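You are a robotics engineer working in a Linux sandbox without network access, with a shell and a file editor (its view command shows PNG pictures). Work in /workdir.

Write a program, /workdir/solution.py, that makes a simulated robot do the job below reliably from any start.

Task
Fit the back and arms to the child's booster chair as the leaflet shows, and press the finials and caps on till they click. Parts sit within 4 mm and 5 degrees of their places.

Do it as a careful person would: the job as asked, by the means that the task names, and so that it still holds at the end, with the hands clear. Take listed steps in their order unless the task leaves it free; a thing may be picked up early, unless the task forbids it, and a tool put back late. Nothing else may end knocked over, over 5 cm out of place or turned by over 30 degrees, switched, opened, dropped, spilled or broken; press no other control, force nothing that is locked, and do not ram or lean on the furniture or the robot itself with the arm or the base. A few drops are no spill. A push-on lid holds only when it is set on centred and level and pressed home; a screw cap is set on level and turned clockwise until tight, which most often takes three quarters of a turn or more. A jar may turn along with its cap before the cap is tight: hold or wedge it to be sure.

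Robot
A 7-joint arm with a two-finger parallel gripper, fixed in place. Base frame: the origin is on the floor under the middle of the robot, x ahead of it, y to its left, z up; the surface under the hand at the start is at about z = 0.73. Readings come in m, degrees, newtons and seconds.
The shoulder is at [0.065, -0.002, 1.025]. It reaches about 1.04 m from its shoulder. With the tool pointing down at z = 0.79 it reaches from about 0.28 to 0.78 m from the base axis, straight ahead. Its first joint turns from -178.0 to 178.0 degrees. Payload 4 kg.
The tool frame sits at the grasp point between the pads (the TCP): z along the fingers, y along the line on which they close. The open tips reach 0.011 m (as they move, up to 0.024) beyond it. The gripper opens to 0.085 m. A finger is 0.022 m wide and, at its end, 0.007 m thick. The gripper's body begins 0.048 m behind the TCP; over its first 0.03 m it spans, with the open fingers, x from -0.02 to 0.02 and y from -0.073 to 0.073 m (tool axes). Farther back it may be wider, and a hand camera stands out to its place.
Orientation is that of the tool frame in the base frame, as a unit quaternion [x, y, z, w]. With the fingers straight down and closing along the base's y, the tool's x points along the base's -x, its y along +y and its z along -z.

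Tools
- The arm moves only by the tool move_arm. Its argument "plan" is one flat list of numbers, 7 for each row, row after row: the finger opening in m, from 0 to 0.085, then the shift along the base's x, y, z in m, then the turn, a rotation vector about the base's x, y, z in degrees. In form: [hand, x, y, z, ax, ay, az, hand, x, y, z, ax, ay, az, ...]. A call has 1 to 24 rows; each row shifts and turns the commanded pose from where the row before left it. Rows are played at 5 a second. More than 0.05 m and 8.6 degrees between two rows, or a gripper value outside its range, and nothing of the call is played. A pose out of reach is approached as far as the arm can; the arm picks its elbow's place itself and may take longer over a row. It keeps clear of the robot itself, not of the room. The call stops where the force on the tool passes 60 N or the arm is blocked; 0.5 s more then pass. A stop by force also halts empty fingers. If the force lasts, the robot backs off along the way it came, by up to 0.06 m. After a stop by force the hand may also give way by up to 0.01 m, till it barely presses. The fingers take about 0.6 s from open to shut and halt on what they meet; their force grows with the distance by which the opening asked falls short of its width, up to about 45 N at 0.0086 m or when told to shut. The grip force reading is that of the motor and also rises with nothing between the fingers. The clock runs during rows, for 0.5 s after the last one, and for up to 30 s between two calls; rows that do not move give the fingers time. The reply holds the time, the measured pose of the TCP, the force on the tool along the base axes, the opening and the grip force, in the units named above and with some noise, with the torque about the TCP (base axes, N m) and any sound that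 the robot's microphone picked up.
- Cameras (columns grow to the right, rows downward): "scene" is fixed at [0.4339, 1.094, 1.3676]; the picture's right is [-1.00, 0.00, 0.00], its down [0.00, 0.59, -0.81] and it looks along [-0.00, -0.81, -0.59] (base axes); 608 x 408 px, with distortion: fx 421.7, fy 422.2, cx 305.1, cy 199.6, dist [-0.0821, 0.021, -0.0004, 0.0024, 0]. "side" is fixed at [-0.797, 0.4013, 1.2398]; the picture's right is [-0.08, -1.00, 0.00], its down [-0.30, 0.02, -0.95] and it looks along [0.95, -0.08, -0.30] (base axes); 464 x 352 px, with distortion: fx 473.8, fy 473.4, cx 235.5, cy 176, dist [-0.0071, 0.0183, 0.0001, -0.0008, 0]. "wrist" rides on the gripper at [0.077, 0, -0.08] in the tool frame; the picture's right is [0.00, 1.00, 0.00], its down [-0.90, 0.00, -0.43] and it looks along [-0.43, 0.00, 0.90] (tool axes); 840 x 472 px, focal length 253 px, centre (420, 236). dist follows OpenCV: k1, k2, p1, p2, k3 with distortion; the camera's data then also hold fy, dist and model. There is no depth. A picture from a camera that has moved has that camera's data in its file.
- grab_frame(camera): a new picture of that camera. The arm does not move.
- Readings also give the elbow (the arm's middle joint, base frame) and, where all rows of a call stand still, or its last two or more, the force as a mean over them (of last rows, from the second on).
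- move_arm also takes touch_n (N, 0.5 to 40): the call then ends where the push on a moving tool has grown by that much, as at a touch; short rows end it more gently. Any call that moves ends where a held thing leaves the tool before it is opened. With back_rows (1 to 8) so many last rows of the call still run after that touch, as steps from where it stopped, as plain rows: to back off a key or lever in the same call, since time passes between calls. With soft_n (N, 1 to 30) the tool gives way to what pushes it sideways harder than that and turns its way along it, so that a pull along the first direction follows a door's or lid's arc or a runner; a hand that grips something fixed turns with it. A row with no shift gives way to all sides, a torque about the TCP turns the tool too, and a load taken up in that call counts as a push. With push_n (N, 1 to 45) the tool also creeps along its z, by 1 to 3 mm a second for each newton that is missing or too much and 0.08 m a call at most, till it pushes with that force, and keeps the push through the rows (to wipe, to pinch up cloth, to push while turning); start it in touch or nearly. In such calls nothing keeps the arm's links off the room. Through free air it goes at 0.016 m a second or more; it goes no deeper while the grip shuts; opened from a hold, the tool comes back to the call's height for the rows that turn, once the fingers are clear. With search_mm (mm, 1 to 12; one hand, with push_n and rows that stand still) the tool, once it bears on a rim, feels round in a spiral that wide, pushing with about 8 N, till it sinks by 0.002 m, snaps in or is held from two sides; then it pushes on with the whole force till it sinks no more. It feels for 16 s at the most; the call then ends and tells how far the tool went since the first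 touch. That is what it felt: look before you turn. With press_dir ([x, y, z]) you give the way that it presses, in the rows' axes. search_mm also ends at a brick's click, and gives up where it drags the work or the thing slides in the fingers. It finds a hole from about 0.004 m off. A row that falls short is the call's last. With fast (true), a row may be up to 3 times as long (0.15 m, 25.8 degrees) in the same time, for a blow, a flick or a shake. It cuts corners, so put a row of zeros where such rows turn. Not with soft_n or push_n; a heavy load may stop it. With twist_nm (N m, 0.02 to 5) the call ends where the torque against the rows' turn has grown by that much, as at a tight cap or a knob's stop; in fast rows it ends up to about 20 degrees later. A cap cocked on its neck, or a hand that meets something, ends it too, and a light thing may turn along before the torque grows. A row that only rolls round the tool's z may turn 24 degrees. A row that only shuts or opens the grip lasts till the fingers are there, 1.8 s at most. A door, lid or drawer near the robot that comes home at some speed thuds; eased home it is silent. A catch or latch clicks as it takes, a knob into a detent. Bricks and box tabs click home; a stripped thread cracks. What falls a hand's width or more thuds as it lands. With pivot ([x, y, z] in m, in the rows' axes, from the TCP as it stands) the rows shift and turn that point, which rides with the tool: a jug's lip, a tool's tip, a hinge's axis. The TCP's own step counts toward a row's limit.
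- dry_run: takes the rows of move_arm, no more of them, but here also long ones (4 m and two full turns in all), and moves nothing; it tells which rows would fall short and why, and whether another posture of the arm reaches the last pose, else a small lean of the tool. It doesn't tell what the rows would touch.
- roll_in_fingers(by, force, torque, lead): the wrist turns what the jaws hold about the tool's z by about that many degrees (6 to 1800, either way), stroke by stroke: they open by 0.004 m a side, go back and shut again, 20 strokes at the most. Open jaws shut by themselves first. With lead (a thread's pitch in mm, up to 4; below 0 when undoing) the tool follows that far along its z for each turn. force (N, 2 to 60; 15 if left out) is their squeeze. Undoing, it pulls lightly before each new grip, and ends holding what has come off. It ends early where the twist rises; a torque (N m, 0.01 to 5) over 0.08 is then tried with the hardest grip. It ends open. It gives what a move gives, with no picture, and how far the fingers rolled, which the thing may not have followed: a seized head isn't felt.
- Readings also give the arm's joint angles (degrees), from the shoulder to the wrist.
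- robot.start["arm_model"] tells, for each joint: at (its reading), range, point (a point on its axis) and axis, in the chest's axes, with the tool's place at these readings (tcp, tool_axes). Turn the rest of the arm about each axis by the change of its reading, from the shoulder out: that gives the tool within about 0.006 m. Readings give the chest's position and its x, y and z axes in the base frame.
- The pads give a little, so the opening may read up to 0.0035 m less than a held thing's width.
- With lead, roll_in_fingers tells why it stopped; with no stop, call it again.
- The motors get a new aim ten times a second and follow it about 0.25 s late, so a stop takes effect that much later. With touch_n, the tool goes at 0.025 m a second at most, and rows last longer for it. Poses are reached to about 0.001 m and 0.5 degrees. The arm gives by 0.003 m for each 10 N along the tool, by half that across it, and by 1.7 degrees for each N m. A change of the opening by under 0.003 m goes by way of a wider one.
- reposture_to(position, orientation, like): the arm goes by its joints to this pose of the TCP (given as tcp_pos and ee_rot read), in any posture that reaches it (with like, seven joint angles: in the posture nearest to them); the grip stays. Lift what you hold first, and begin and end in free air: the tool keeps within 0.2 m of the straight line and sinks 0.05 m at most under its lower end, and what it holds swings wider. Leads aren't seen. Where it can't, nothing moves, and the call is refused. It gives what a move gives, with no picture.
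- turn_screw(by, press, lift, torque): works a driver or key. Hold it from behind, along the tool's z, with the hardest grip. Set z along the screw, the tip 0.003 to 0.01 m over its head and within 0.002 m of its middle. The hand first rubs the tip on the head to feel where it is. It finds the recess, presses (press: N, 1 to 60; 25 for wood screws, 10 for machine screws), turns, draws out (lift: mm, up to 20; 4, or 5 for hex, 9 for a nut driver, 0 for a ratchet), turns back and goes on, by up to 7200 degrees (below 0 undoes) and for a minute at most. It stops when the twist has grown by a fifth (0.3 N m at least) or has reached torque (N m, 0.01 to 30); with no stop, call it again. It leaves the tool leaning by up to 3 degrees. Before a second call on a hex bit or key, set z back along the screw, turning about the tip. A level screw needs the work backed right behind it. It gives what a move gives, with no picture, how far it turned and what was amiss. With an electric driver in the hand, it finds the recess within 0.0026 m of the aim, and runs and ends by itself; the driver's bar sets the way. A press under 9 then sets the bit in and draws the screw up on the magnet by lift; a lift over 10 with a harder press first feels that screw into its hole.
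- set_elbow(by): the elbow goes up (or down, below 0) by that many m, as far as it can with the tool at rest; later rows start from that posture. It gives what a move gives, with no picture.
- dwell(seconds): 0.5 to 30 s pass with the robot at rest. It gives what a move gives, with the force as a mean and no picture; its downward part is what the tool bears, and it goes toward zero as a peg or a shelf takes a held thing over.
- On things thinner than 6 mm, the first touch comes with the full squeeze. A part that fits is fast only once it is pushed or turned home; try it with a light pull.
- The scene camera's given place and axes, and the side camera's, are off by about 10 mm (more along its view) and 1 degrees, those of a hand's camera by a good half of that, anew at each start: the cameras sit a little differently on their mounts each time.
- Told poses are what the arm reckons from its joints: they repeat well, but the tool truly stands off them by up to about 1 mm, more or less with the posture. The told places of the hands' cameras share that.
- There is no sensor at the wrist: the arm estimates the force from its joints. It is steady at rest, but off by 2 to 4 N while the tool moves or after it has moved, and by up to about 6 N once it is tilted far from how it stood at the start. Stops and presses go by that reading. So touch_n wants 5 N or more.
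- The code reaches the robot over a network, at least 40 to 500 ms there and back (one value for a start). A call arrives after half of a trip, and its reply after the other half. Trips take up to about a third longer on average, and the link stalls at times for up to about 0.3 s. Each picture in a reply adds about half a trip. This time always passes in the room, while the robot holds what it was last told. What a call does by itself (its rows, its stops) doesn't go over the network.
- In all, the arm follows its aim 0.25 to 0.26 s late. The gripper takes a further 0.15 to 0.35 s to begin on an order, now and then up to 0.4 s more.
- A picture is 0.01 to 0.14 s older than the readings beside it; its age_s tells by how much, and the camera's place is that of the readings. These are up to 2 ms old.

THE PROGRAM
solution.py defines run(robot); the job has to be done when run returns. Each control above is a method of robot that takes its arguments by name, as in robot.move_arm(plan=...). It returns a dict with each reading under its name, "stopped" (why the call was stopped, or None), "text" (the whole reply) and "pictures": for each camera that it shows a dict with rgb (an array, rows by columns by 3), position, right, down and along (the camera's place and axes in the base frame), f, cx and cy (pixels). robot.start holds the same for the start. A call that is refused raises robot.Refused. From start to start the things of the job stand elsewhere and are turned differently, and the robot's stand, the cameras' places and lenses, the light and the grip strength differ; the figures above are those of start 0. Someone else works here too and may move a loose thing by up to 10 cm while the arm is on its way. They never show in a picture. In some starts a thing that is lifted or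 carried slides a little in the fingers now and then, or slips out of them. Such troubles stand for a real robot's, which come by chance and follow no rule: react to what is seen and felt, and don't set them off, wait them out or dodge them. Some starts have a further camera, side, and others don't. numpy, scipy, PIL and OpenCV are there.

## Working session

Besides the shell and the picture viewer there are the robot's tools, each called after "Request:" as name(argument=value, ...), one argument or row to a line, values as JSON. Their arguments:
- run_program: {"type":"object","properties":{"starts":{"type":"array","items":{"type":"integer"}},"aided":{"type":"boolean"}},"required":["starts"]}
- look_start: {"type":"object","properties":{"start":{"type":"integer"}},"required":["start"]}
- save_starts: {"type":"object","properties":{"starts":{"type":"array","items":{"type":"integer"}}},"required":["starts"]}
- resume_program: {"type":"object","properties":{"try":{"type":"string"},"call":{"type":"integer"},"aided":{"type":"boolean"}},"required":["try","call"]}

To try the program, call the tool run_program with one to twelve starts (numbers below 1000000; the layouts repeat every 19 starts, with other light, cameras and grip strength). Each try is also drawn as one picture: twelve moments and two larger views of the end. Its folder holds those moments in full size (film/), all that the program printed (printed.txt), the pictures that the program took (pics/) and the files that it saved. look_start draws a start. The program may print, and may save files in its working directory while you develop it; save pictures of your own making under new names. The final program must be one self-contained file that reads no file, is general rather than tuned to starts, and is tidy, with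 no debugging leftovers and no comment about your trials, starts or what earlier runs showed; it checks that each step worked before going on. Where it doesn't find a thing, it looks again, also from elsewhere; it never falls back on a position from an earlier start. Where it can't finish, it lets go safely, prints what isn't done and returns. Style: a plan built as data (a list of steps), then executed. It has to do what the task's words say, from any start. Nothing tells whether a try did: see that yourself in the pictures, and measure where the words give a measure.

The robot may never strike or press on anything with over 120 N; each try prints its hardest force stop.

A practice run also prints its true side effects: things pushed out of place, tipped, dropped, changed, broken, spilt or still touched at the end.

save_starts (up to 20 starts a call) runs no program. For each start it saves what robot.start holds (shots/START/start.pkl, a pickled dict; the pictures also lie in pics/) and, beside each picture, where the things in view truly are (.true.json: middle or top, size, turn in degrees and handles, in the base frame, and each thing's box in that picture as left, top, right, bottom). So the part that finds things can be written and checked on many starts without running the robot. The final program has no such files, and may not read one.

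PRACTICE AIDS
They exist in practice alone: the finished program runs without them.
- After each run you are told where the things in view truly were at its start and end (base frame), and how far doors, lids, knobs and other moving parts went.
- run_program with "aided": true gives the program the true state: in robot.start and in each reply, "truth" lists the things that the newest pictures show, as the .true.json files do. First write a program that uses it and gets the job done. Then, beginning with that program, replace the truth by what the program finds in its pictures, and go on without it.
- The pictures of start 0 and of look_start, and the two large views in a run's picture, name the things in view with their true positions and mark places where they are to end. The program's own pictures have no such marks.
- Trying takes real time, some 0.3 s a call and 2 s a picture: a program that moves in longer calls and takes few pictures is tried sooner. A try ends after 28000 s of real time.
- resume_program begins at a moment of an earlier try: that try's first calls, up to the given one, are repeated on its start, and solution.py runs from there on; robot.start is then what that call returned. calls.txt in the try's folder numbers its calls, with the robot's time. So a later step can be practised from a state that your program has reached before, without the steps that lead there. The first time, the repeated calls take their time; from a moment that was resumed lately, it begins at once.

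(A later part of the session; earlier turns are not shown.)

```bash
cd /workdir; ls; ls w; wc -l src/*.py; cat w/build.sh; cat w/x.py; cat w/tail.py
```

```text
pics
runs
shots
solution.py
src
start0
w
a.png
a.txt
armbench.py
armset.pkl
armset.py
b.png
b.txt
ba0.py
base0.py
bench.py
build.sh
cam.py
d0.npy
dropbench.py
dropset.py
e1.py
e2.py
e3.py
e4.py
e5.py
e6.py
e7.py
e8.py
ed.py
exp1.py
exp2.py
fallen.pkl
fallset.py
fb.py
gm.py
held_t.py
held_v.py
hm.py
kin_t.py
lib.py
m_scene_0.png
m_scene_18.png
m_scene_9.png
m_wrist_0.png
m_wrist_12.png
m_wrist_18.png
m_wrist_6.png
maps.py
misses.py
mkworlds.py
mont.py
mounts.pkl
o.png
only_survey.py
pegbench.py
pegset.pkl
pegset.py
plan_t.py
pv.py
pv2.py
rackbench.py
raw.py
reach.py
res.pkl
res0.3.pkl
res0.6.pkl
res0.pkl
res1.0.pkl
seatsup.py
shapefit.py
slides.py
slips.py
src_old1
src_old2
src_old3
src_old4
src_old5
src_old6
stat.py
stuck.pkl
stuck.py
survey.py
surveys.py
t.py
t1.py
t2.py
t3.py
tail.py
thelp.py
truth.py
vf.py
viasrc.py
vol.py
wl.py
worlds.pkl
wp.py
wq.py
x.py
   154 src/a_core.py
   217 src/b_shapes.py
    83 src/c_parts.py
   236 src/d_view.py
   132 src/e_arm.py
   402 src/f_world.py
   251 src/g_plan.py
   469 src/h_job.py
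  1944 total
#!/bin/bash
# usage: build.sh 'python for run(robot) body'
cd /workdir; cat src/*.py w/tail.py > solution.py
if [ -f "$1" ]; then cat "$1" >> solution.py; else printf 'def run(robot):\n    %s\n' "${1:-dev_run(robot)}" >> solution.py; fi
python3 -c "import runpy; runpy.run_path('solution.py')" && wc -l src/*.py | tail -1
def run(robot):
    job = begin(robot, ("031_start135", STATE)); arm, world = job.arm, job.world
    def seat(r):
        v = job.look(); T = Dev.pics[-1]['truth']; return [(t['centre'], t['yaw']) for t in T if 'seat' in t['name']]
    try:
        for opening, newtons, way in ((0.0, 10, (-1, 0, 0)), (0.0, 20, (1, 0, 0)), (0.05, 15, (0, -1, 0)), (0.05, 25, (0, 1, 0))):
            s = world.seat.pose; top = s([0, -0.02, 0.012]); R = hand(job.kin.outward(top) + 0.0, 0)
            tool = Pose(top - fingertip(opening) * R[:, 2], R)
            job.travel(tool.raised(0.02), opening); a = seat(0)
            arm.feel(tool.raised(-0.01), newtons=6.0); z = arm.pose.p[2] - tool.p[2]
            shift = s.R @ way * (0.03 if way[0] < 0 or way[1] < 0 else 0.03); p0 = arm.pose.p
            arm.play([np.zeros(6)] * 3 + arm.rows_through([arm.aim.shifted(shift)], 0.005, 2), push_n=newtons); F = arm.force; moved = arm.pose.p - p0
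            arm.aim = arm.pose; arm.rise(0.03); b = seat(0)
            print(opening, newtons, 'z', mm(z), 'hand', mm(moved), 'F', F, a, b, mm(np.subtract(b[0][0], a[0][0])))
            job.check(world.seat, job.look()) if 0 else world.seat.put(Pose.flat(s.p + np.subtract(b[0][0], a[0][0]), s.yaw + b[0][1] - a[0][1]))
    finally: dump()


# ======================= DEV TAIL (not part of the final program) =======================
import pickle, time as _time, traceback, os
np.set_printoptions(suppress=True, linewidth=200)
KINDS = {k.name: k for k in list(globals().values()) if isinstance(k, Kind)}
class Dev:
    calls = 0; pics = []; states = []; f = None; job = None; t = 0.0
def dlog(*a):
    print(f"[{Dev.calls:3d} {Dev.t:5.1f}]", *a, file=Dev.f, flush=True)
def mm(v): return np.round(np.asarray(v) * 1000, 1)
def dpose(a, b):
    """b relative to a, in a's axes: mm and degrees"""
    return np.r_[mm(a.local(b.p)), np.round(turn_between(a.R, b.R) @ a.R, 1)]
def snapshot(job):
    w = job.world; T = w.things
    host = lambda t: None if t.host is None else 'arm' if t.host is job.arm else T.index(t.host)
    d = dict(kin=job.kin.__dict__, mount=w.mount, aim=(job.arm.aim.p, job.arm.aim.R), opening=job.arm.opening, call=Dev.calls,
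             tool=(job.arm.pose.p, job.arm.pose.R), gap=job.arm.gap, grip=job.arm.held_by and job.held.kind.grips.index(job.arm.held_by), clicks=job.arm.clicks,
             origin=job.origin and (job.origin.target.p, job.origin.target.R, job.origin.host and T.index(job.origin.host)), hold=job.hold and (job.hold.p, job.hold.R),
             things=[(t.kind.name, t.place.p, t.place.R, host(t), {k: v for k, v in t.__dict__.items() if isinstance(v, (bool, int, float, str))}) for t in T])
    return d
def restore(job, d, ground):
    w = job.world; w.mount = d['mount']; w.things[:] = [Thing(KINDS[n], Pose(p, R)) for n, p, R, h, x in d['things']]
    for t, (n, p, R, h, x) in zip(w.things, d['things']):
        t.host = None if h is None else job.arm if h == 'arm' else w.things[h]; t.__dict__.update(x)
    w.seat = next(iter(w.all(SEAT)), None); w.rack = next(iter(w.all(RACK)), None)
    job.arm.held_by = job.held and job.held.kind.grips[d.get("grip") or 0]; job.hold = Pose(*d['hold']) if d.get('hold') else job.held and job.held.place
    job.width = d['gap']; w.tidy = False; job.arm.clicks = d.get('clicks', 0)
    if d.get('origin'): p, R, h = d['origin']; job.origin = Choice(0, job.held, Pose(p, R), host=None if h is None else w.things[h])
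    if ground:
        G = w.ground = Ground.__new__(Ground); G.wall, G.edge, G.clutter, c = ground[:4]; G.beyond = ground[-1] if len(ground) > 4 else G.wall; G.shoulder = job.kin.shoulder; G.chart = Chart([], c + 0.7, 0.7, 0.004)
    job.arm.aim = Pose(*d['aim']); job.arm.opening = d['opening']
def dump():
    G = Dev.job.world.ground
    pickle.dump(dict(pics=Dev.pics, states=Dev.states, ground=G and (G.wall, G.edge, G.clutter, G.chart.corner, G.beyond)), open('dev.pkl', 'wb'))
class Spy:
    def __init__(s, robot): s.r = robot; s.start = robot.start; s.Refused = robot.Refused
    def __getattr__(s, name):
        def call(**k):
            Dev.calls += 1
            r = getattr(s.r, name)(**k); Dev.t = r.get('time', Dev.t)
            if name == 'grab_frame':
                Dev.pics.append(dict(cam={a: b for a, b in r['pictures'][k['camera']].items() if a != 'rgb'}, camera=k['camera'], state=snapshot(Dev.job),
                                     png=cv2.imencode('.png', np.asarray(r['pictures'][k['camera']]['rgb']))[1], truth=r.get('truth'),
                                     tool=(r.get('tcp_pos'), r.get('ee_rot'), r.get('finger_gap'))))
                dlog('PIC', len(Dev.pics) - 1, k['camera'])
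            else:
                ex = [l.replace('the force on the tool changed by as much as was asked', 'TOUCH')[:140] for l in r['text'].splitlines() if not l.startswith(('time', 'tcp', 'ee_', 'force', 'wrist_t', 'finger', 'joint', 'elbow', 'chest', 'mean'))]
                o = {a: b for a, b in k.items() if a not in ('plan', 'position', 'orientation', 'like')}
                P = Pose(r['tcp_pos'], Rotation.from_quat(r['ee_rot']).as_matrix())
                dlog(' ', name[:4], len(k.get('plan', [])) // 7, o or '', np.round(Dev.job.kin.polar(P), 4)[1:3], np.round(Dev.job.kin.polar(P)[[0, 3, 4, 5]]).astype(int), 'F', r['force'], 'T', r['wrist_torque'], 'gap', mm(r['finger_gap']), 'elb', int(1000 * (np.array(r['elbow']) - Dev.job.kin.shoulder) @ heading(bearing(Dev.job.kin.wrist(P)) + 90)), *ex)
            return r
        return call
_Fit = Fit.__init__
def _fit(self, kind, guess, views, *a, **k):
    _Fit(self, kind, guess, views, *a, **k)
    if Dev.f and len(views) == 1 and Dev.job.world.ground and not Dev.quiet and not k.get('frame'):
        dlog('    fit', getattr(kind, 'name', 'chair'), 'held' if k.get('frame') else '', f"sup {self.support:.2f} n {self.count}", dpose(guess, self.pose), f"lean {self.pose.lean:.1f}")
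Fit.__init__ = _fit; Dev.quiet = False
NAMES = {'back post': 'back post', 'arm post': 'arm post', 'spindle': 'spindle', 'armrest': 'chair armrest', 'crest rail': 'rail', 'finial': 'finial', 'cap': 'cap'}
def describe(t, short=0):
    c = t.pose((t.kind.balls[:, :3].min(0) + t.kind.balls[:, :3].max(0)) / 2); T = [u for p in Dev.pics[-1:] for u in p['truth'] or [] if NAMES[t.kind.name] in u['name']]
    u = min(T, key=lambda u: norm(u['centre'] - c), default=None); true = f"e{norm(u['centre'] - c) * 1000:.0f} t{u['tilt']}" if u else ''
    return true if short else f"{t.kind.name} {np.round(c, 3)} lean {t.pose.lean:.0f} {t.host and t.host.kind.name} TRUE {true}"
def _hush(cls, name):
    f = getattr(cls, name)
    def g(*a, **k):
        was, Dev.quiet = Dev.quiet, True
        try: r = f(*a, **k)
        finally: Dev.quiet = was
        if not was: dlog('   ', name, r if not isinstance(r, Thing) else describe(r))
        if name == 'find_fallen': dlog('       ', a[1].name, *[f"{f.support:.2f}/{f.count} l{f.pose.lean:.0f} {describe(Thing(t.kind, f.pose, t.host), 1)} |" for t, f in sorted(a[0].debug, key=lambda x: -(x[1].support - 0.55) * x[1].count)[:4]])
        return r
    setattr(cls, name, g)
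for _n in ('find_loose', 'find_rack', 'find_seat', 'find_fallen'): _hush(World, _n)
_ch = Fitter.check_held
def _check_held(self, *a, **k):
    t = self.held; before = t.pose; fit = _ch(self, *a, **k); pads = self.arm.pose.nudged([0, 0, 0.014, 0, 0, 0]); g = before.local(pads.p)
    dlog('    held', t.kind.name, f"sup {fit.support:.2f} ends {fit.ends:.2f} n {fit.count} pads", mm((t.pose(g) - pads.p) @ pads.R), 'origin', mm((t.pose.p - before.p) @ pads.R), np.round(turn_between(before.R, t.pose.R) @ pads.R, 1), f"lean {t.pose.lean:.1f} z {t.pose.p[2]:.4f}")
    T = Dev.pics[-1]['truth']
    if T and (S := [u for u in T if 'seat' in u['name']]):
        c = t.pose((t.kind.balls[:, :3].min(0) + t.kind.balls[:, :3].max(0)) / 2); off = self.world.seat.pose.p - 0.017 * UP - S[0]['centre']
        u = min(T, key=lambda u: norm(u['centre'] + off - c)); dlog('       true-held', mm((u['centre'] + off - c) @ pads.R), 'tilt', u['tilt'])
    return fit
Fitter.check_held = _check_held
def _trace(name):
    f = getattr(Fitter, name)
    def g(self, *a, **k):
        show = lambda x: x.name if isinstance(x, Kind) else x.kind.name if isinstance(x, Thing) else f"cost {x.cost:.1f} {x.thing.kind.name} {x.grip and x.thing.kind.grips.index(x.grip)} {x.host and x.host.kind.name}" if isinstance(x, Choice) else '' if isinstance(x, (Pose, View, list)) else x
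        Dev.states.append(dict(name=name, step=Dev.step, **snapshot(self)))
        dlog('==', name, f"(state {len(Dev.states) - 1})", *map(show, a))
        try: return f(self, *a, **k)
        except Trouble as e: dlog('!! ', name, e); raise
    setattr(Fitter, name, g)
for _n in ('survey', 'fit', 'take', 'lower', 'press', 'let_go', 'verify', 'pull', 'rearrange', 'search', 'recover', 'finish', 'look_closely', 'push_home', 'give_up', 'draw_seat_near', 'lay_out', 'set_down'):
    if hasattr(Fitter, _n): _trace(_n)
_play = Arm.play
def _play_dropping(self, rows, **o):
    if Dev.drop is None or not self.held_by: return _play(self, rows, **o)
    if Dev.drop == 99:
        if len(rows) < 5 or o: return _play(self, rows, **o)
        Dev.drop = len(rows) - int(Dev.rng.integers(1, 4))
    if Dev.drop >= len(rows):
        Dev.drop -= len(rows); return _play(self, rows, **o)
    k, Dev.drop = Dev.drop, None; rows = list(rows[:k + 3])
    if len(rows) > 24: _play(self, rows[:10], **o); rows, k = rows[10:], k - 10
    dlog('   FORCED DROP')
    self.reply = self.robot.move_arm(plan=[float(v) for i, r in enumerate(rows) for v in (self.opening if i < k else self.gap + 0.008, *r)] + [self.gap + 0.008] + [0.0] * 6)
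    self.aim = self.pose; self.held_by = None
    raise Slipped('forced drop')
Arm.play = _play_dropping; Dev.drop = None
def begin(robot, resume=None):
    Dev.f = open('dev.txt', 'w'); Dev.step = 0
    if resume:
        D = pickle.load(open(f'/workdir/runs/{resume[0]}/dev.pkl', 'rb')); d = D['states'][resume[1]]
        Kinematics.__init__ = lambda s, st: s.__dict__.update(d['kin']); Dev.calls = d['call']; Dev.step = d['step']
    Dev.job = job = Fitter(Spy(robot))
    if resume: restore(job, d, D['ground'])
    return job
def dev_run(robot, resume=None, last=99, drops=0.0, kinds=None):
    job = begin(robot, resume); rng = np.random.default_rng(int(next(iter(robot.start['pictures'].values()))['rgb'].sum()) % 100000 if robot.start.get('pictures') else 0)
    global TRIES; TRIES = 4
    try:
        if resume and len(resume) > 2: job.recover()
        for Dev.step in range(Dev.step, min(len(PLAN), last + 1)):
            step = PLAN[Dev.step]; Dev.drop = None
            if step.arguments and rng.random() < drops and (kinds is None or step.arguments[0] in kinds): Dev.rng = rng; Dev.drop = 99 if rng.random() < 0.6 else int(rng.integers(1, 14))
            if not attempt(job, step._replace(action=getattr(Fitter, step.action.__name__))):
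                job.give_up(); print('GAVE UP at step', Dev.step, Dev.t); break
        else: print('finished', Dev.t)
    except Exception as e:
        dlog(traceback.format_exc()); print('CRASH at step', Dev.step, Dev.t, repr(e))
    finally: dump()
```

```bash
cd /workdir; cat src/h_job.py
```

```text
# --------------------------------------------------------------------------- the work

# Where the pads meet a part, and how far it may be off along and about the tool's axes there.
PADS = np.array([0, 0, 0.017])
PEG_PLAY = np.array([0.001, 0.001, 0.0004, 1.2, 2.5, 1.0])
BAR_PLAY = np.array([0.0006, 0.0007, 0.0004, 0.5, 1.5, 0.7])
KNOB_PLAY = np.array([0.0007, 0.001, 0.001, 0, 0, 0])
FOOT_PLAY = np.array([0, 0, 0, 0, 2.0, 0])
SWINGS = (2.5, 5, 8, 11, 14, 17, 21, 25, 30)

# How high a peg is over its place when its foot bears on the rim of the hole.
ON_RIM = 0.0185

# Places to look from, as polar poses with the bearing counted from the seat's.
OVERVIEW = [(-20, 0.41, 1.08, 0, 15, 0), (-17, 0.55, 1.08, 0, 30, 0), (20, 0.55, 1.08, 0, 30, 0), (22, 0.41, 1.08, 0, 15, 0)]
LOOKOUTS = [OVERVIEW + [(0, 0.6, 1.05, -70, 0, 0)],
            [(side, 0.45, 1.03, 0, 0, 0) for side in (50, 25, 0, -20, -38)],
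            [(side, 0.7, 1.06, 0, 25, 0) for side in (-22, -8, 8, 24, 40)]]

# Where to try next after a miss: offsets toward the camera and across (m).
PECKS = np.array([(0, 0), (0, 0), (1.5, 0), (-1.5, 0), (0, 1.5), (0, -1.5), (3, 0), (-3, 0),
                  (2, 2), (-2, -2), (2, -2), (-2, 2)]) * MM


class Fitter:
    def __init__(self, robot):
        self.robot, self.arm, self.world = robot, Arm(robot), World()
        self.kin, self.planner = self.arm.kin, Planner(self.world, self.arm.kin)
        self.hold = self.origin = self.width = None

    @property
    def held(self):
        return next(iter(self.world.guests(self.arm)), None)

    def body(self):
        """The hand and what it holds, as balls in the tool's axes."""
        held = self.held
        return np.vstack([hand_balls(self.arm.gap)] + ([held.place.carry(held.kind.balls)] if held else []))

    def look(self, at_held=False):
        """A picture from the hand; the next move starts from where the hand truly is."""
        arm = self.arm
        arm.aim = arm.pose
        return View(arm.picture(), self.world.mount, arm.pose.carry(hand_balls(arm.gap) if at_held else self.body()))

    def travel(self, goal, opening=None):
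        arm, held = self.arm, self.held
        opening = arm.opening if opening is None else opening
        body = self.body() if held else np.vstack([self.body(), hand_balls(opening)])
        rows = Route(self.world, self.kin, arm.aim, goal, body, [held]).rows
        arm.opening = opening
        for stretch in np.array_split(rows, 1 + len(rows) // 14):
            arm.raise_elbow()
            arm.move(*stretch)

    # ---- finding things

    def survey(self):
        """Finds the seat, the table round it and all the parts."""
        arm, world, kin = self.arm, self.world, self.kin
        world.forget()
        views = [View(picture, body=arm.pose.carry(self.body()) if name == "wrist" else None)
                 for name, picture in self.robot.start["pictures"].items()]
        found = []
        for view in views:
            chart = Chart([view], kin.shoulder, 0.95, 0.008)
            found += chart.search(*SEAT.rests[0][:2], SEAT_TOP, abs(apart(chart.xy, kin.shoulder) - 0.65) < 0.3, 1)
        seat = max(found, key=lambda f: f[0])[1].p
        out, radius = kin.outward(seat), min(apart(seat, kin.shoulder) - 0.03, 0.61)
        arm.face(out)
        views = []
        arm.opening = 0.0
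        for side, *polar in OVERVIEW + [(0, radius, 1.01, -70, 0, 0)]:
            arm.move(kin.pose([out + side, *polar]))
            views.append(self.look())
        if not (world.find_seat(Chart(views[1:3], seat, 0.2, 0.005)) and world.calibrate(views)):
            raise Trouble("the seat was not found")
        if not world.find_rack(Chart(views, world.seat.pose.p, 0.52, 0.004)):
            raise Trouble("the rack was not found")
        world.ground = Ground(views, world.things, kin.shoulder)
        self.travel(kin.pose([out, radius + 0.03, 0.91, 60, 0, 0]), 0.085)
        views.append(self.look())
        world.calibrate(views)
        world.take_stock(views)
        world.ground = Ground(views, world.things, kin.shoulder)
        if world.missing():
            self.search(LOOKOUTS[1:])
        world.tidy = False

    def views_from(self, poses):
        """Pictures from those of the poses that the hand can get to."""
        views = []
        for pose in poses:
            if self.kin.slack(pose) > 0 and self.world.clearance(pose.carry(self.body()), [self.held]) > 0.015:
                with suppress(NoWay):
                    self.travel(pose, 0.0)
                    views.append(self.look())
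        return views

    def look_closely(self, thing):
        """Finds the thing anew in views from all sides, or drops it from the list; gives those views."""
        world, thing.unsure = self.world, False
        views = self.views_from(self.planner.viewpoints(thing.middle))
        if len(views) > 1:
            world.things.remove(thing)
            found = world.find_fallen(thing.kind, views, thing.middle, 0.14, 0.55)
            if found:
                thing.put(found.pose, found.host)
            (world.things if found else world.mirages).append(thing)
        return views

    def search(self, lookouts=LOOKOUTS):
        """Looks over the table again, from more places for as long as a part is missing."""
        world, views = self.world, []
        for polars in lookouts:
            out = self.kin.outward(world.seat.pose.p)
            views = views[-7:] + self.views_from(self.kin.pose(np.add(polars, [out, 0, 0, 0, 0, 0])))
            if views:
                world.take_stock(views)
            for thing in world.spare():
                if thing.unsure:
                    views += self.look_closely(thing)[::2]
            if not world.missing():
                return

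    def check(self, host, view, least=0.15, ignoring=()):
        """Puts the place of the seat or the rack right; gives its pose as this view has it."""
        fit = self.world.fit_host(host, [view], SETTLED, ignoring=ignoring)
        if fit.support < least * (1 if host.kind is SEAT else 0.7):
            raise Trouble(f"the {host.kind.name} is not where it was")
        host.put(Pose.flat(at_height(fit.pose.p, host.pose.p[2]), fit.pose.yaw))
        return fit.pose

    # ---- taking and setting down

    def approach(self, thing, grasp, opening):
        """Brings the open hand over the thing, looks where it is now and comes down to the grasp."""
        arm, world = self.arm, self.world
        tool = thing.pose * grasp
        over = max(thing.bounds()[1][2], SEAT_TOP + 0.012) + 0.012 + fingertip(opening) - tool.p[2]
        self.travel(tool.raised(over), opening)
        view = self.look()
        if thing.host:
            self.check(thing.host, view, 0.3)
        fit = world.fit(thing, [view])
        if fit.support < 0.4 and not thing.host:
            raise Trouble(f"the {thing.kind.name} is not where it was")
        thing.put(fit.pose, thing.host)
        tool = fit.pose * grasp
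        arm.move(tool.raised(over - 0.004), step=0.01)
        if arm.feel(tool, newtons=9.0, step=0.005) and arm.pose.p[2] > tool.p[2] + 0.003:
            raise Trouble(f"the hand met something on its way to the {thing.kind.name}")

    def take(self, choice):
        arm, thing = self.arm, choice.thing
        if thing is self.held:
            return
        thing.unsure = True
        self.approach(thing, choice.grasp, choice.grip.opening)
        arm.grip(0.0)
        if abs(arm.gap - choice.grip.width) > 0.0035:
            raise Trouble(f"the {thing.kind.name} is not between the fingers")
        aimed, self.origin = thing.pose * choice.grasp, Choice(0, thing, thing.pose, host=thing.host)
        off = np.r_[arm.pose.local(aimed.p), turn_between(arm.pose.R, aimed.R) @ arm.pose.R] * [1, 0, 1, 0, 1, 0]
        thing.put(arm.pose.nudged(off) * choice.hold.inverse(), arm)
        self.hold, self.width, arm.held_by = thing.place, arm.gap, choice.grip
        thing.unsure, self.world.mirages = False, []
        arm.move(arm.aim.raised(0.04), step=0.014)
        if abs(arm.gap - choice.grip.width) > 0.0035:
            arm.feel(arm.aim.raised(-0.04))
            arm.grip(choice.grip.opening)
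            raise Trouble(f"the {thing.kind.name} slid in the fingers")

    def let_go(self, pose, host):
        """Opens the fingers and lifts the hand clear of the part, which is then at this pose."""
        arm, held = self.arm, self.held
        held.put(pose, host)
        arm.grip(arm.gap + 0.018)
        arm.rise(max(held.bounds()[1][2] + 0.008 + fingertip(arm.opening) - arm.aim.p[2], 0.03))

    def set_down(self, choice):
        """Sets the held part down on the table, or into a place on its host."""
        thing, host = self.held, choice.host
        tool = choice.target * thing.place.inverse()
        self.travel(tool.raised(thing.kind.stages[0] if host else 0.03))
        if host:
            place, clicks = host.pose.inverse() * choice.target, self.arm.clicks
            self.lower(host, place)
            self.press(host, place, clicks)
        else:
            self.arm.feel(tool.raised(-0.003))
            self.let_go(choice.target, None)

    def pull(self, choice):
        """Draws a thing over the table with two fingers hooked behind it."""
        arm, thing = self.arm, choice.thing
        shift = choice.target.p - thing.pose.p
        self.approach(thing, choice.grasp, HOOK_OPENING)
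        start, slack = arm.aim, 0.008 * unit(shift)
        hooked = start.shifted(slack - 0.006 * UP * (choice.grasp.p[2] > 0))
        arm.feel(hooked, hooked.shifted(shift), newtons=35.0, step=0.005)
        thing.put(thing.pose.shifted((arm.pose.p - hooked.p) * [1, 1, 0]))
        arm.feel(Pose(at_height(arm.aim.p - slack, start.p[2] + 0.006), start.R), newtons=30.0)
        arm.rise(0.045)
        self.search()

    def rearrange(self, thing, target, ghosts=()):
        """Moves a part to where it is handier for its way to the target, and clear of the ghosts; False if it can't."""
        picks, shoulder = self.planner.picks(thing, rough=True), self.kin.shoulder
        with self.world.imagining(list(ghosts)):
            choice = self.planner.parking(thing, picks, target)
        if choice.cost < np.inf:
            self.take(choice)
            self.set_down(choice)
        elif self.held:
            self.set_down(self.origin)
        elif (choice := self.planner.pulling(thing, 0.1)).cost < np.inf:
            self.pull(choice)
        else:
            return not picks and apart(thing.pose.p, shoulder) > apart(self.world.seat.pose.p, shoulder) + 0.1 and self.draw_seat(0.06)
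        return True

    def draw_seat(self, length):
        """Pulls the seat nearer by up to this length, after clearing its way; False if there is no room for that."""
        world, seat = self.world, self.world.seat
        for _ in range(8):
            choice = self.planner.pulling(seat, length)
            if choice.cost == np.inf:
                return False
            ghosts = [Thing(SEAT, Pose(p, seat.pose.R)) for p in np.linspace(seat.pose.p, choice.target.p, 3)[1:]]
            ghosts += [Thing(kind, choice.target * place) for kind, place in CHAIR if kind not in KNOBS]
            for thing in world.spare():
                gaps = [(host.distance(thing.balls[:, :3]) - thing.balls[:, 3]).min() for host in (seat, *ghosts[:2])]
                if thing.host is None and min(gaps[1:]) < min(gaps[0] - 0.002, 0.015):
                    if not self.rearrange(thing, choice.target * next(at for kind, at in CHAIR if kind is thing.kind), ghosts):
                        return False
                    break
            else:
                self.pull(choice)
                return True
        return False

    def draw_seat_near(self):
        for _ in range(4):
            length = self.planner.too_far()
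            if not length or not self.draw_seat(length + 0.015):
                return

    def lay_out(self):
        """Moves the parts that the hand could not get at once the chair has grown beside them."""
        world, seat = self.world, self.world.seat
        for _ in range(10):
            for thing in [t for t in world.spare() if t.host is None]:
                first = [kind for kind, _ in CHAIR].index(thing.kind)
                ghosts = [Thing(kind, seat.pose * place) for kind, place in CHAIR[:first + thing.kind.round + 1]
                          if kind is not thing.kind]
                with world.imagining(ghosts):
                    handy = any(costs.min() < 9 for _, costs, *_ in self.planner.picks(thing, rough=True))
                if not handy and self.rearrange(thing, seat.pose * CHAIR[first][1], ghosts):
                    break
            else:
                return

    # ---- fitting

    def tool_for(self, pose):
        """The tool pose that brings the held part to this pose; a round one keeps its spin and a slight lean."""
        held = self.held
        now = self.arm.aim * held.place
        if held.kind.round:
            foot = held.kind.solids[0].z[0] * UP
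            R = now.R if now.lean < 1.5 else turn_onto(now.R[:, 2], pose.R[:, 2]) @ now.R
            pose = Pose(pose(foot) - R @ foot, R)
        return pose * held.place.inverse()

    def check_held(self, view, floor, widest, slides):
        """Puts right how the part sits in the fingers: it may have swung by up to widest, or slid down by one of the slides."""
        held, kind, tool = self.held, self.held.kind, self.arm.pose
        play = PEG_PLAY if kind in PEGS else KNOB_PLAY if kind in KNOBS else BAR_PLAY
        pads, hiders, swung = tool * Pose(PADS), self.world.hiders(held), turn_between(self.hold.R, held.place.R)[1]

        def rated(slide, swing):
            guess = (tool * self.hold.turned(turn([0, swung + swing, 0]), PADS)).raised(-slide)
            fit = Fit(kind.in_hand, guess, [view], np.maximum(play, [0, 0, 0.0025 * bool(slide), 0, 0, 0]), 0.003, hiders, floor,
                      frame=pads, shade=1.0 if kind in PEGS else 0.5)
            return (fit.support - 0.35) * fit.count - 7 * bool(slide) - 3 * bool(swing) - abs(swing) / 5, fit, slide

        swings = [side * swing for swing in SWINGS for side in (1, -1) if swing <= widest and kind not in KNOBS]
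        _, fit, slide = max([rated(slide, 0) for slide in (0, *slides)] + [rated(0, swing) for swing in swings], key=lambda f: f[0])
        if fit.support > 0.25:
            held.put(fit.pose, self.arm)
            self.hold = held.place if slide else self.hold
        if kind in PEGS and held.pose.p[2] > floor + 0.02:
            held.put(Fit(Outline(Foot(kind.solids[0])), held.pose, [view], FOOT_PLAY, 0.004, hiders, frame=pads).pose, self.arm)
        return fit

    def note_slide(self, length):
        self.held.put(self.held.pose.raised(-length), self.arm)
        self.hold, self.width = self.held.place, self.arm.gap

    def sight(self, host, place, widest, slides=(), least=0.15):
        """Looks at the host and the held part; gives the part's target and how high its highest end is over it."""
        view, held = self.look(at_held=True), self.held
        target = self.check(host, view, least) * place
        self.check_held(view, target.p[2] + 0.002, widest, slides)
        points = held.kind.balls[:, :3]
        return target, (held.pose(points) - target(points))[:, 2].max()

    def lower(self, host, place):
        """Brings the held part down into its place on the host, lining it up stage by stage."""
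        arm, held, peg = self.arm, self.held, self.held.kind in PEGS
        stages, stage, lowest, pecks = [*held.kind.stages, -0.006, -0.02], 0, len(held.kind.stages) - 1, list(PECKS)
        if held.kind is SPINDLE and not arm.held_by.rough:
            self.note_slide((self.width - arm.gap) / SPINDLE_TAPER)
        clicks, (target, lift) = arm.clicks, self.sight(host, place, 8, held.kind.slides, 0.3)
        while pecks:
            aside = turn([0, 0, bearing(arm.aim.R[:, 1]) + 90]) @ [*pecks[0], 0]
            over, under = (self.tool_for(target.shifted(aside).raised(height)) for height in stages[stage:stage + 2])
            touched = arm.feel(over, over, under, newtons=9.0, step=0.003) or arm.pose.p[2] > under.p[2] + 0.003
            if arm.clicks > clicks and held.kind in KNOBS:
                return
            slid = held.pose.p[2] - target.p[2] - ON_RIM
            if touched and peg and slid > 0.004:
                self.note_slide(slid)
                stage = lowest
            target, lift = self.sight(host, place, 8 if peg and (touched or stage < lowest) else 30)
            if touched and lift < (0.012 if peg else 0.005):
                return
            if not touched and stage <= lowest and lift < stages[stage + 1] + 0.005:
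                stage += 1
                continue
            stage, pecks = min(stage, lowest), pecks[1:]
            lifted = [held.pose.raised(0.003)] * peg + [target.raised(lift + 0.003), target.raised(max(stages[stage], lift + 0.003))]
            arm.feel(*map(self.tool_for, lifted), newtons=15.0)
            target, lift = self.sight(host, place, 8)
        arm.feel(self.tool_for(target.raised(stages[0])), newtons=15.0)
        raise Trouble(f"the {held.kind.name} does not go into its place")

    def press(self, host, place, clicks):
        """Presses the held part home and lets go; a knob that has not clicked by then is pressed with the shut fingers."""
        arm, thing = self.arm, self.held
        for newtons in (10.0, 18.0):
            arm.feel(arm.aim.raised(-0.006), newtons=newtons, step=0.002)
            if thing.kind not in KNOBS or arm.clicks > clicks:
                return self.let_go(host.pose * place, host)
        self.let_go(host.pose * place, host)
        self.push_home(thing)

    def push_home(self, thing):
        """Presses a part that sits at its place with the shut fingers."""
        arm, tool, clicks = self.arm, self.planner.pressing(thing), self.arm.clicks
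        thing.unsure = True
        self.travel(tool.raised(0.025), 0.0)
        arm.feel(tool.raised(-0.025), newtons=35.0 if thing.kind in KNOBS else 12.0)
        arm.rise(tool.p[2] + 0.03 - arm.aim.p[2])
        if thing.kind in KNOBS and arm.clicks == clicks and arm.clicks <= sum(t.fitted for t in self.world.things if t.kind in KNOBS):
            raise Trouble(f"the {thing.kind.name} did not click")

    def sits(self, thing, views):
        """Whether the views show the part within the allowed bounds of its place on the seat."""
        seat = self.world.fit_host(self.world.seat, views, SETTLED, ignoring=[thing]).pose
        fit, target = self.world.fit(thing, views, SEATED if len(views) == 1 else FALLEN, 0.004, 0.5), seat * thing.place
        return fit.support > 0.4 and norm(fit.pose(thing.kind.middle) - target(thing.kind.middle)) < 0.004 and fit.pose.lean < 4

    def verify(self, thing):
        """Checks that the part sits in its place, from more sides if one look leaves that open."""
        views, thing.unsure = [self.look()], True
        self.check(self.world.seat, views[0], ignoring=[thing])
        if not (self.sits(thing, views) or self.sits(thing, views + self.views_from(self.planner.viewpoints(thing.middle)[:4]))):
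            raise Trouble(f"the {thing.kind.name} does not sit in its place")
        thing.fitted, thing.unsure = True, False

    def fetch(self, kind, place):
        """Takes a part of this kind so that it can be brought to its place; one that is out of the rack goes first."""
        world, planner = self.world, self.planner
        for limit in range(20, 80, 10):
            target, spare = world.seat.pose * place, sorted(world.spare(kind), key=lambda t: apart(t.middle, self.kin.shoulder))
            for things in ([self.held], ) if self.held else ([t for t in spare if t.host is not world.rack], spare):
                choice = cheapest(planner.direct(thing, target) for thing in things)
                if choice.cost < limit:
                    self.take(choice)
                    return choice._replace(host=world.seat)
                if things and not self.held and (length := planner.too_far()) and self.draw_seat(length + 0.015):
                    break
                if any(self.rearrange(thing, target) for thing in things):
                    break
            else:
                break
        raise Trouble(f"there is no way to bring the {kind.name} to its place" if spare else f"no {kind.name} was found")

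    def fit(self, kind, place):
        """Fits a part of this kind at its place on the seat."""
        seat = self.world.seat
        thing = self.world.standing_at(seat.pose * place)
        if thing and thing.kind is kind and thing.host is seat:
            thing.put(seat.pose * place, seat)
            self.push_home(thing)
        else:
            choice = self.fetch(kind, place)
            thing = choice.thing
            self.set_down(choice)
        self.verify(thing)

    def finish(self):
        """Lifts the hand clear and checks all parts once more."""
        world = self.world
        views = self.views_from(self.kin.pose(np.add(OVERVIEW[::-1], [self.kin.outward(world.seat.pose.p), 0, 0, 0, 0, 0])))
        for thing in world.guests(world.seat):
            fit = world.fit(thing, views, SEATED, 0.004, 0.5)
            if fit.support < 0.2 and fit.count > 60:
                print(f"The {thing.kind.name} at {thing.place.p[0] / MM:.0f} mm is not clearly seen in its place.")

    # ---- after trouble

    def back_off(self):
        """Lifts the hand out of the work; unless it still holds a part, it opens first."""
        arm, held = self.arm, self.held
        if not arm.held_by:
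            arm.grip(arm.opening or min(arm.gap + 0.018, 0.085))
        if held and not arm.held_by:
            self.world.lost_at, held.unsure = held.middle, True
            held.put(self.origin.target, self.origin.host)
        rises = [rise for rise in (0.0, 0.03, 0.06, 0.09) if not rise or self.kin.slack(arm.aim.raised(rise)) > 0]
        arm.rise(rises[-1])

    def recover(self):
        self.back_off()
        if not self.world.tidy:
            self.search()

    def give_up(self):
        """Puts a held part back and lifts the hand."""
        with suppress(Trouble):
            self.back_off()
            if self.held:
                self.set_down(self.origin._replace(host=None))


Step = namedtuple("Step", "words action arguments", defaults=[()])
PLAN = [Step("find the parts", Fitter.survey),
        Step("draw the seat within reach", Fitter.draw_seat_near),
        Step("lay the parts out within reach", Fitter.lay_out),
        *[Step(f"fit the {kind.name} at {place.p[0] / MM:.0f} mm", Fitter.fit, (kind, place)) for kind, place in CHAIR],
        Step("look the chair over", Fitter.finish)]
TRIES = 8


def attempt(fitter, step):
    """Carries out a step, taking stock anew after each failure; False if it can't be done."""
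    for count in range(TRIES):
        try:
            fitter.planner.unrest = 2.0 * count
            if count:
                fitter.recover()
            step.action(fitter, *step.arguments)
            return True
        except (Trouble, fitter.robot.Refused) as trouble:
            print(f"Trying to {step.words}: {trouble}.")
    return False


def run(robot):
    fitter = Fitter(robot)
    for done, step in enumerate(PLAN):
        if not attempt(fitter, step):
            fitter.give_up()
            print("Not done:", "; ".join(left.words for left in PLAN[done:]))
            return
    print("The chair is put together.")
```

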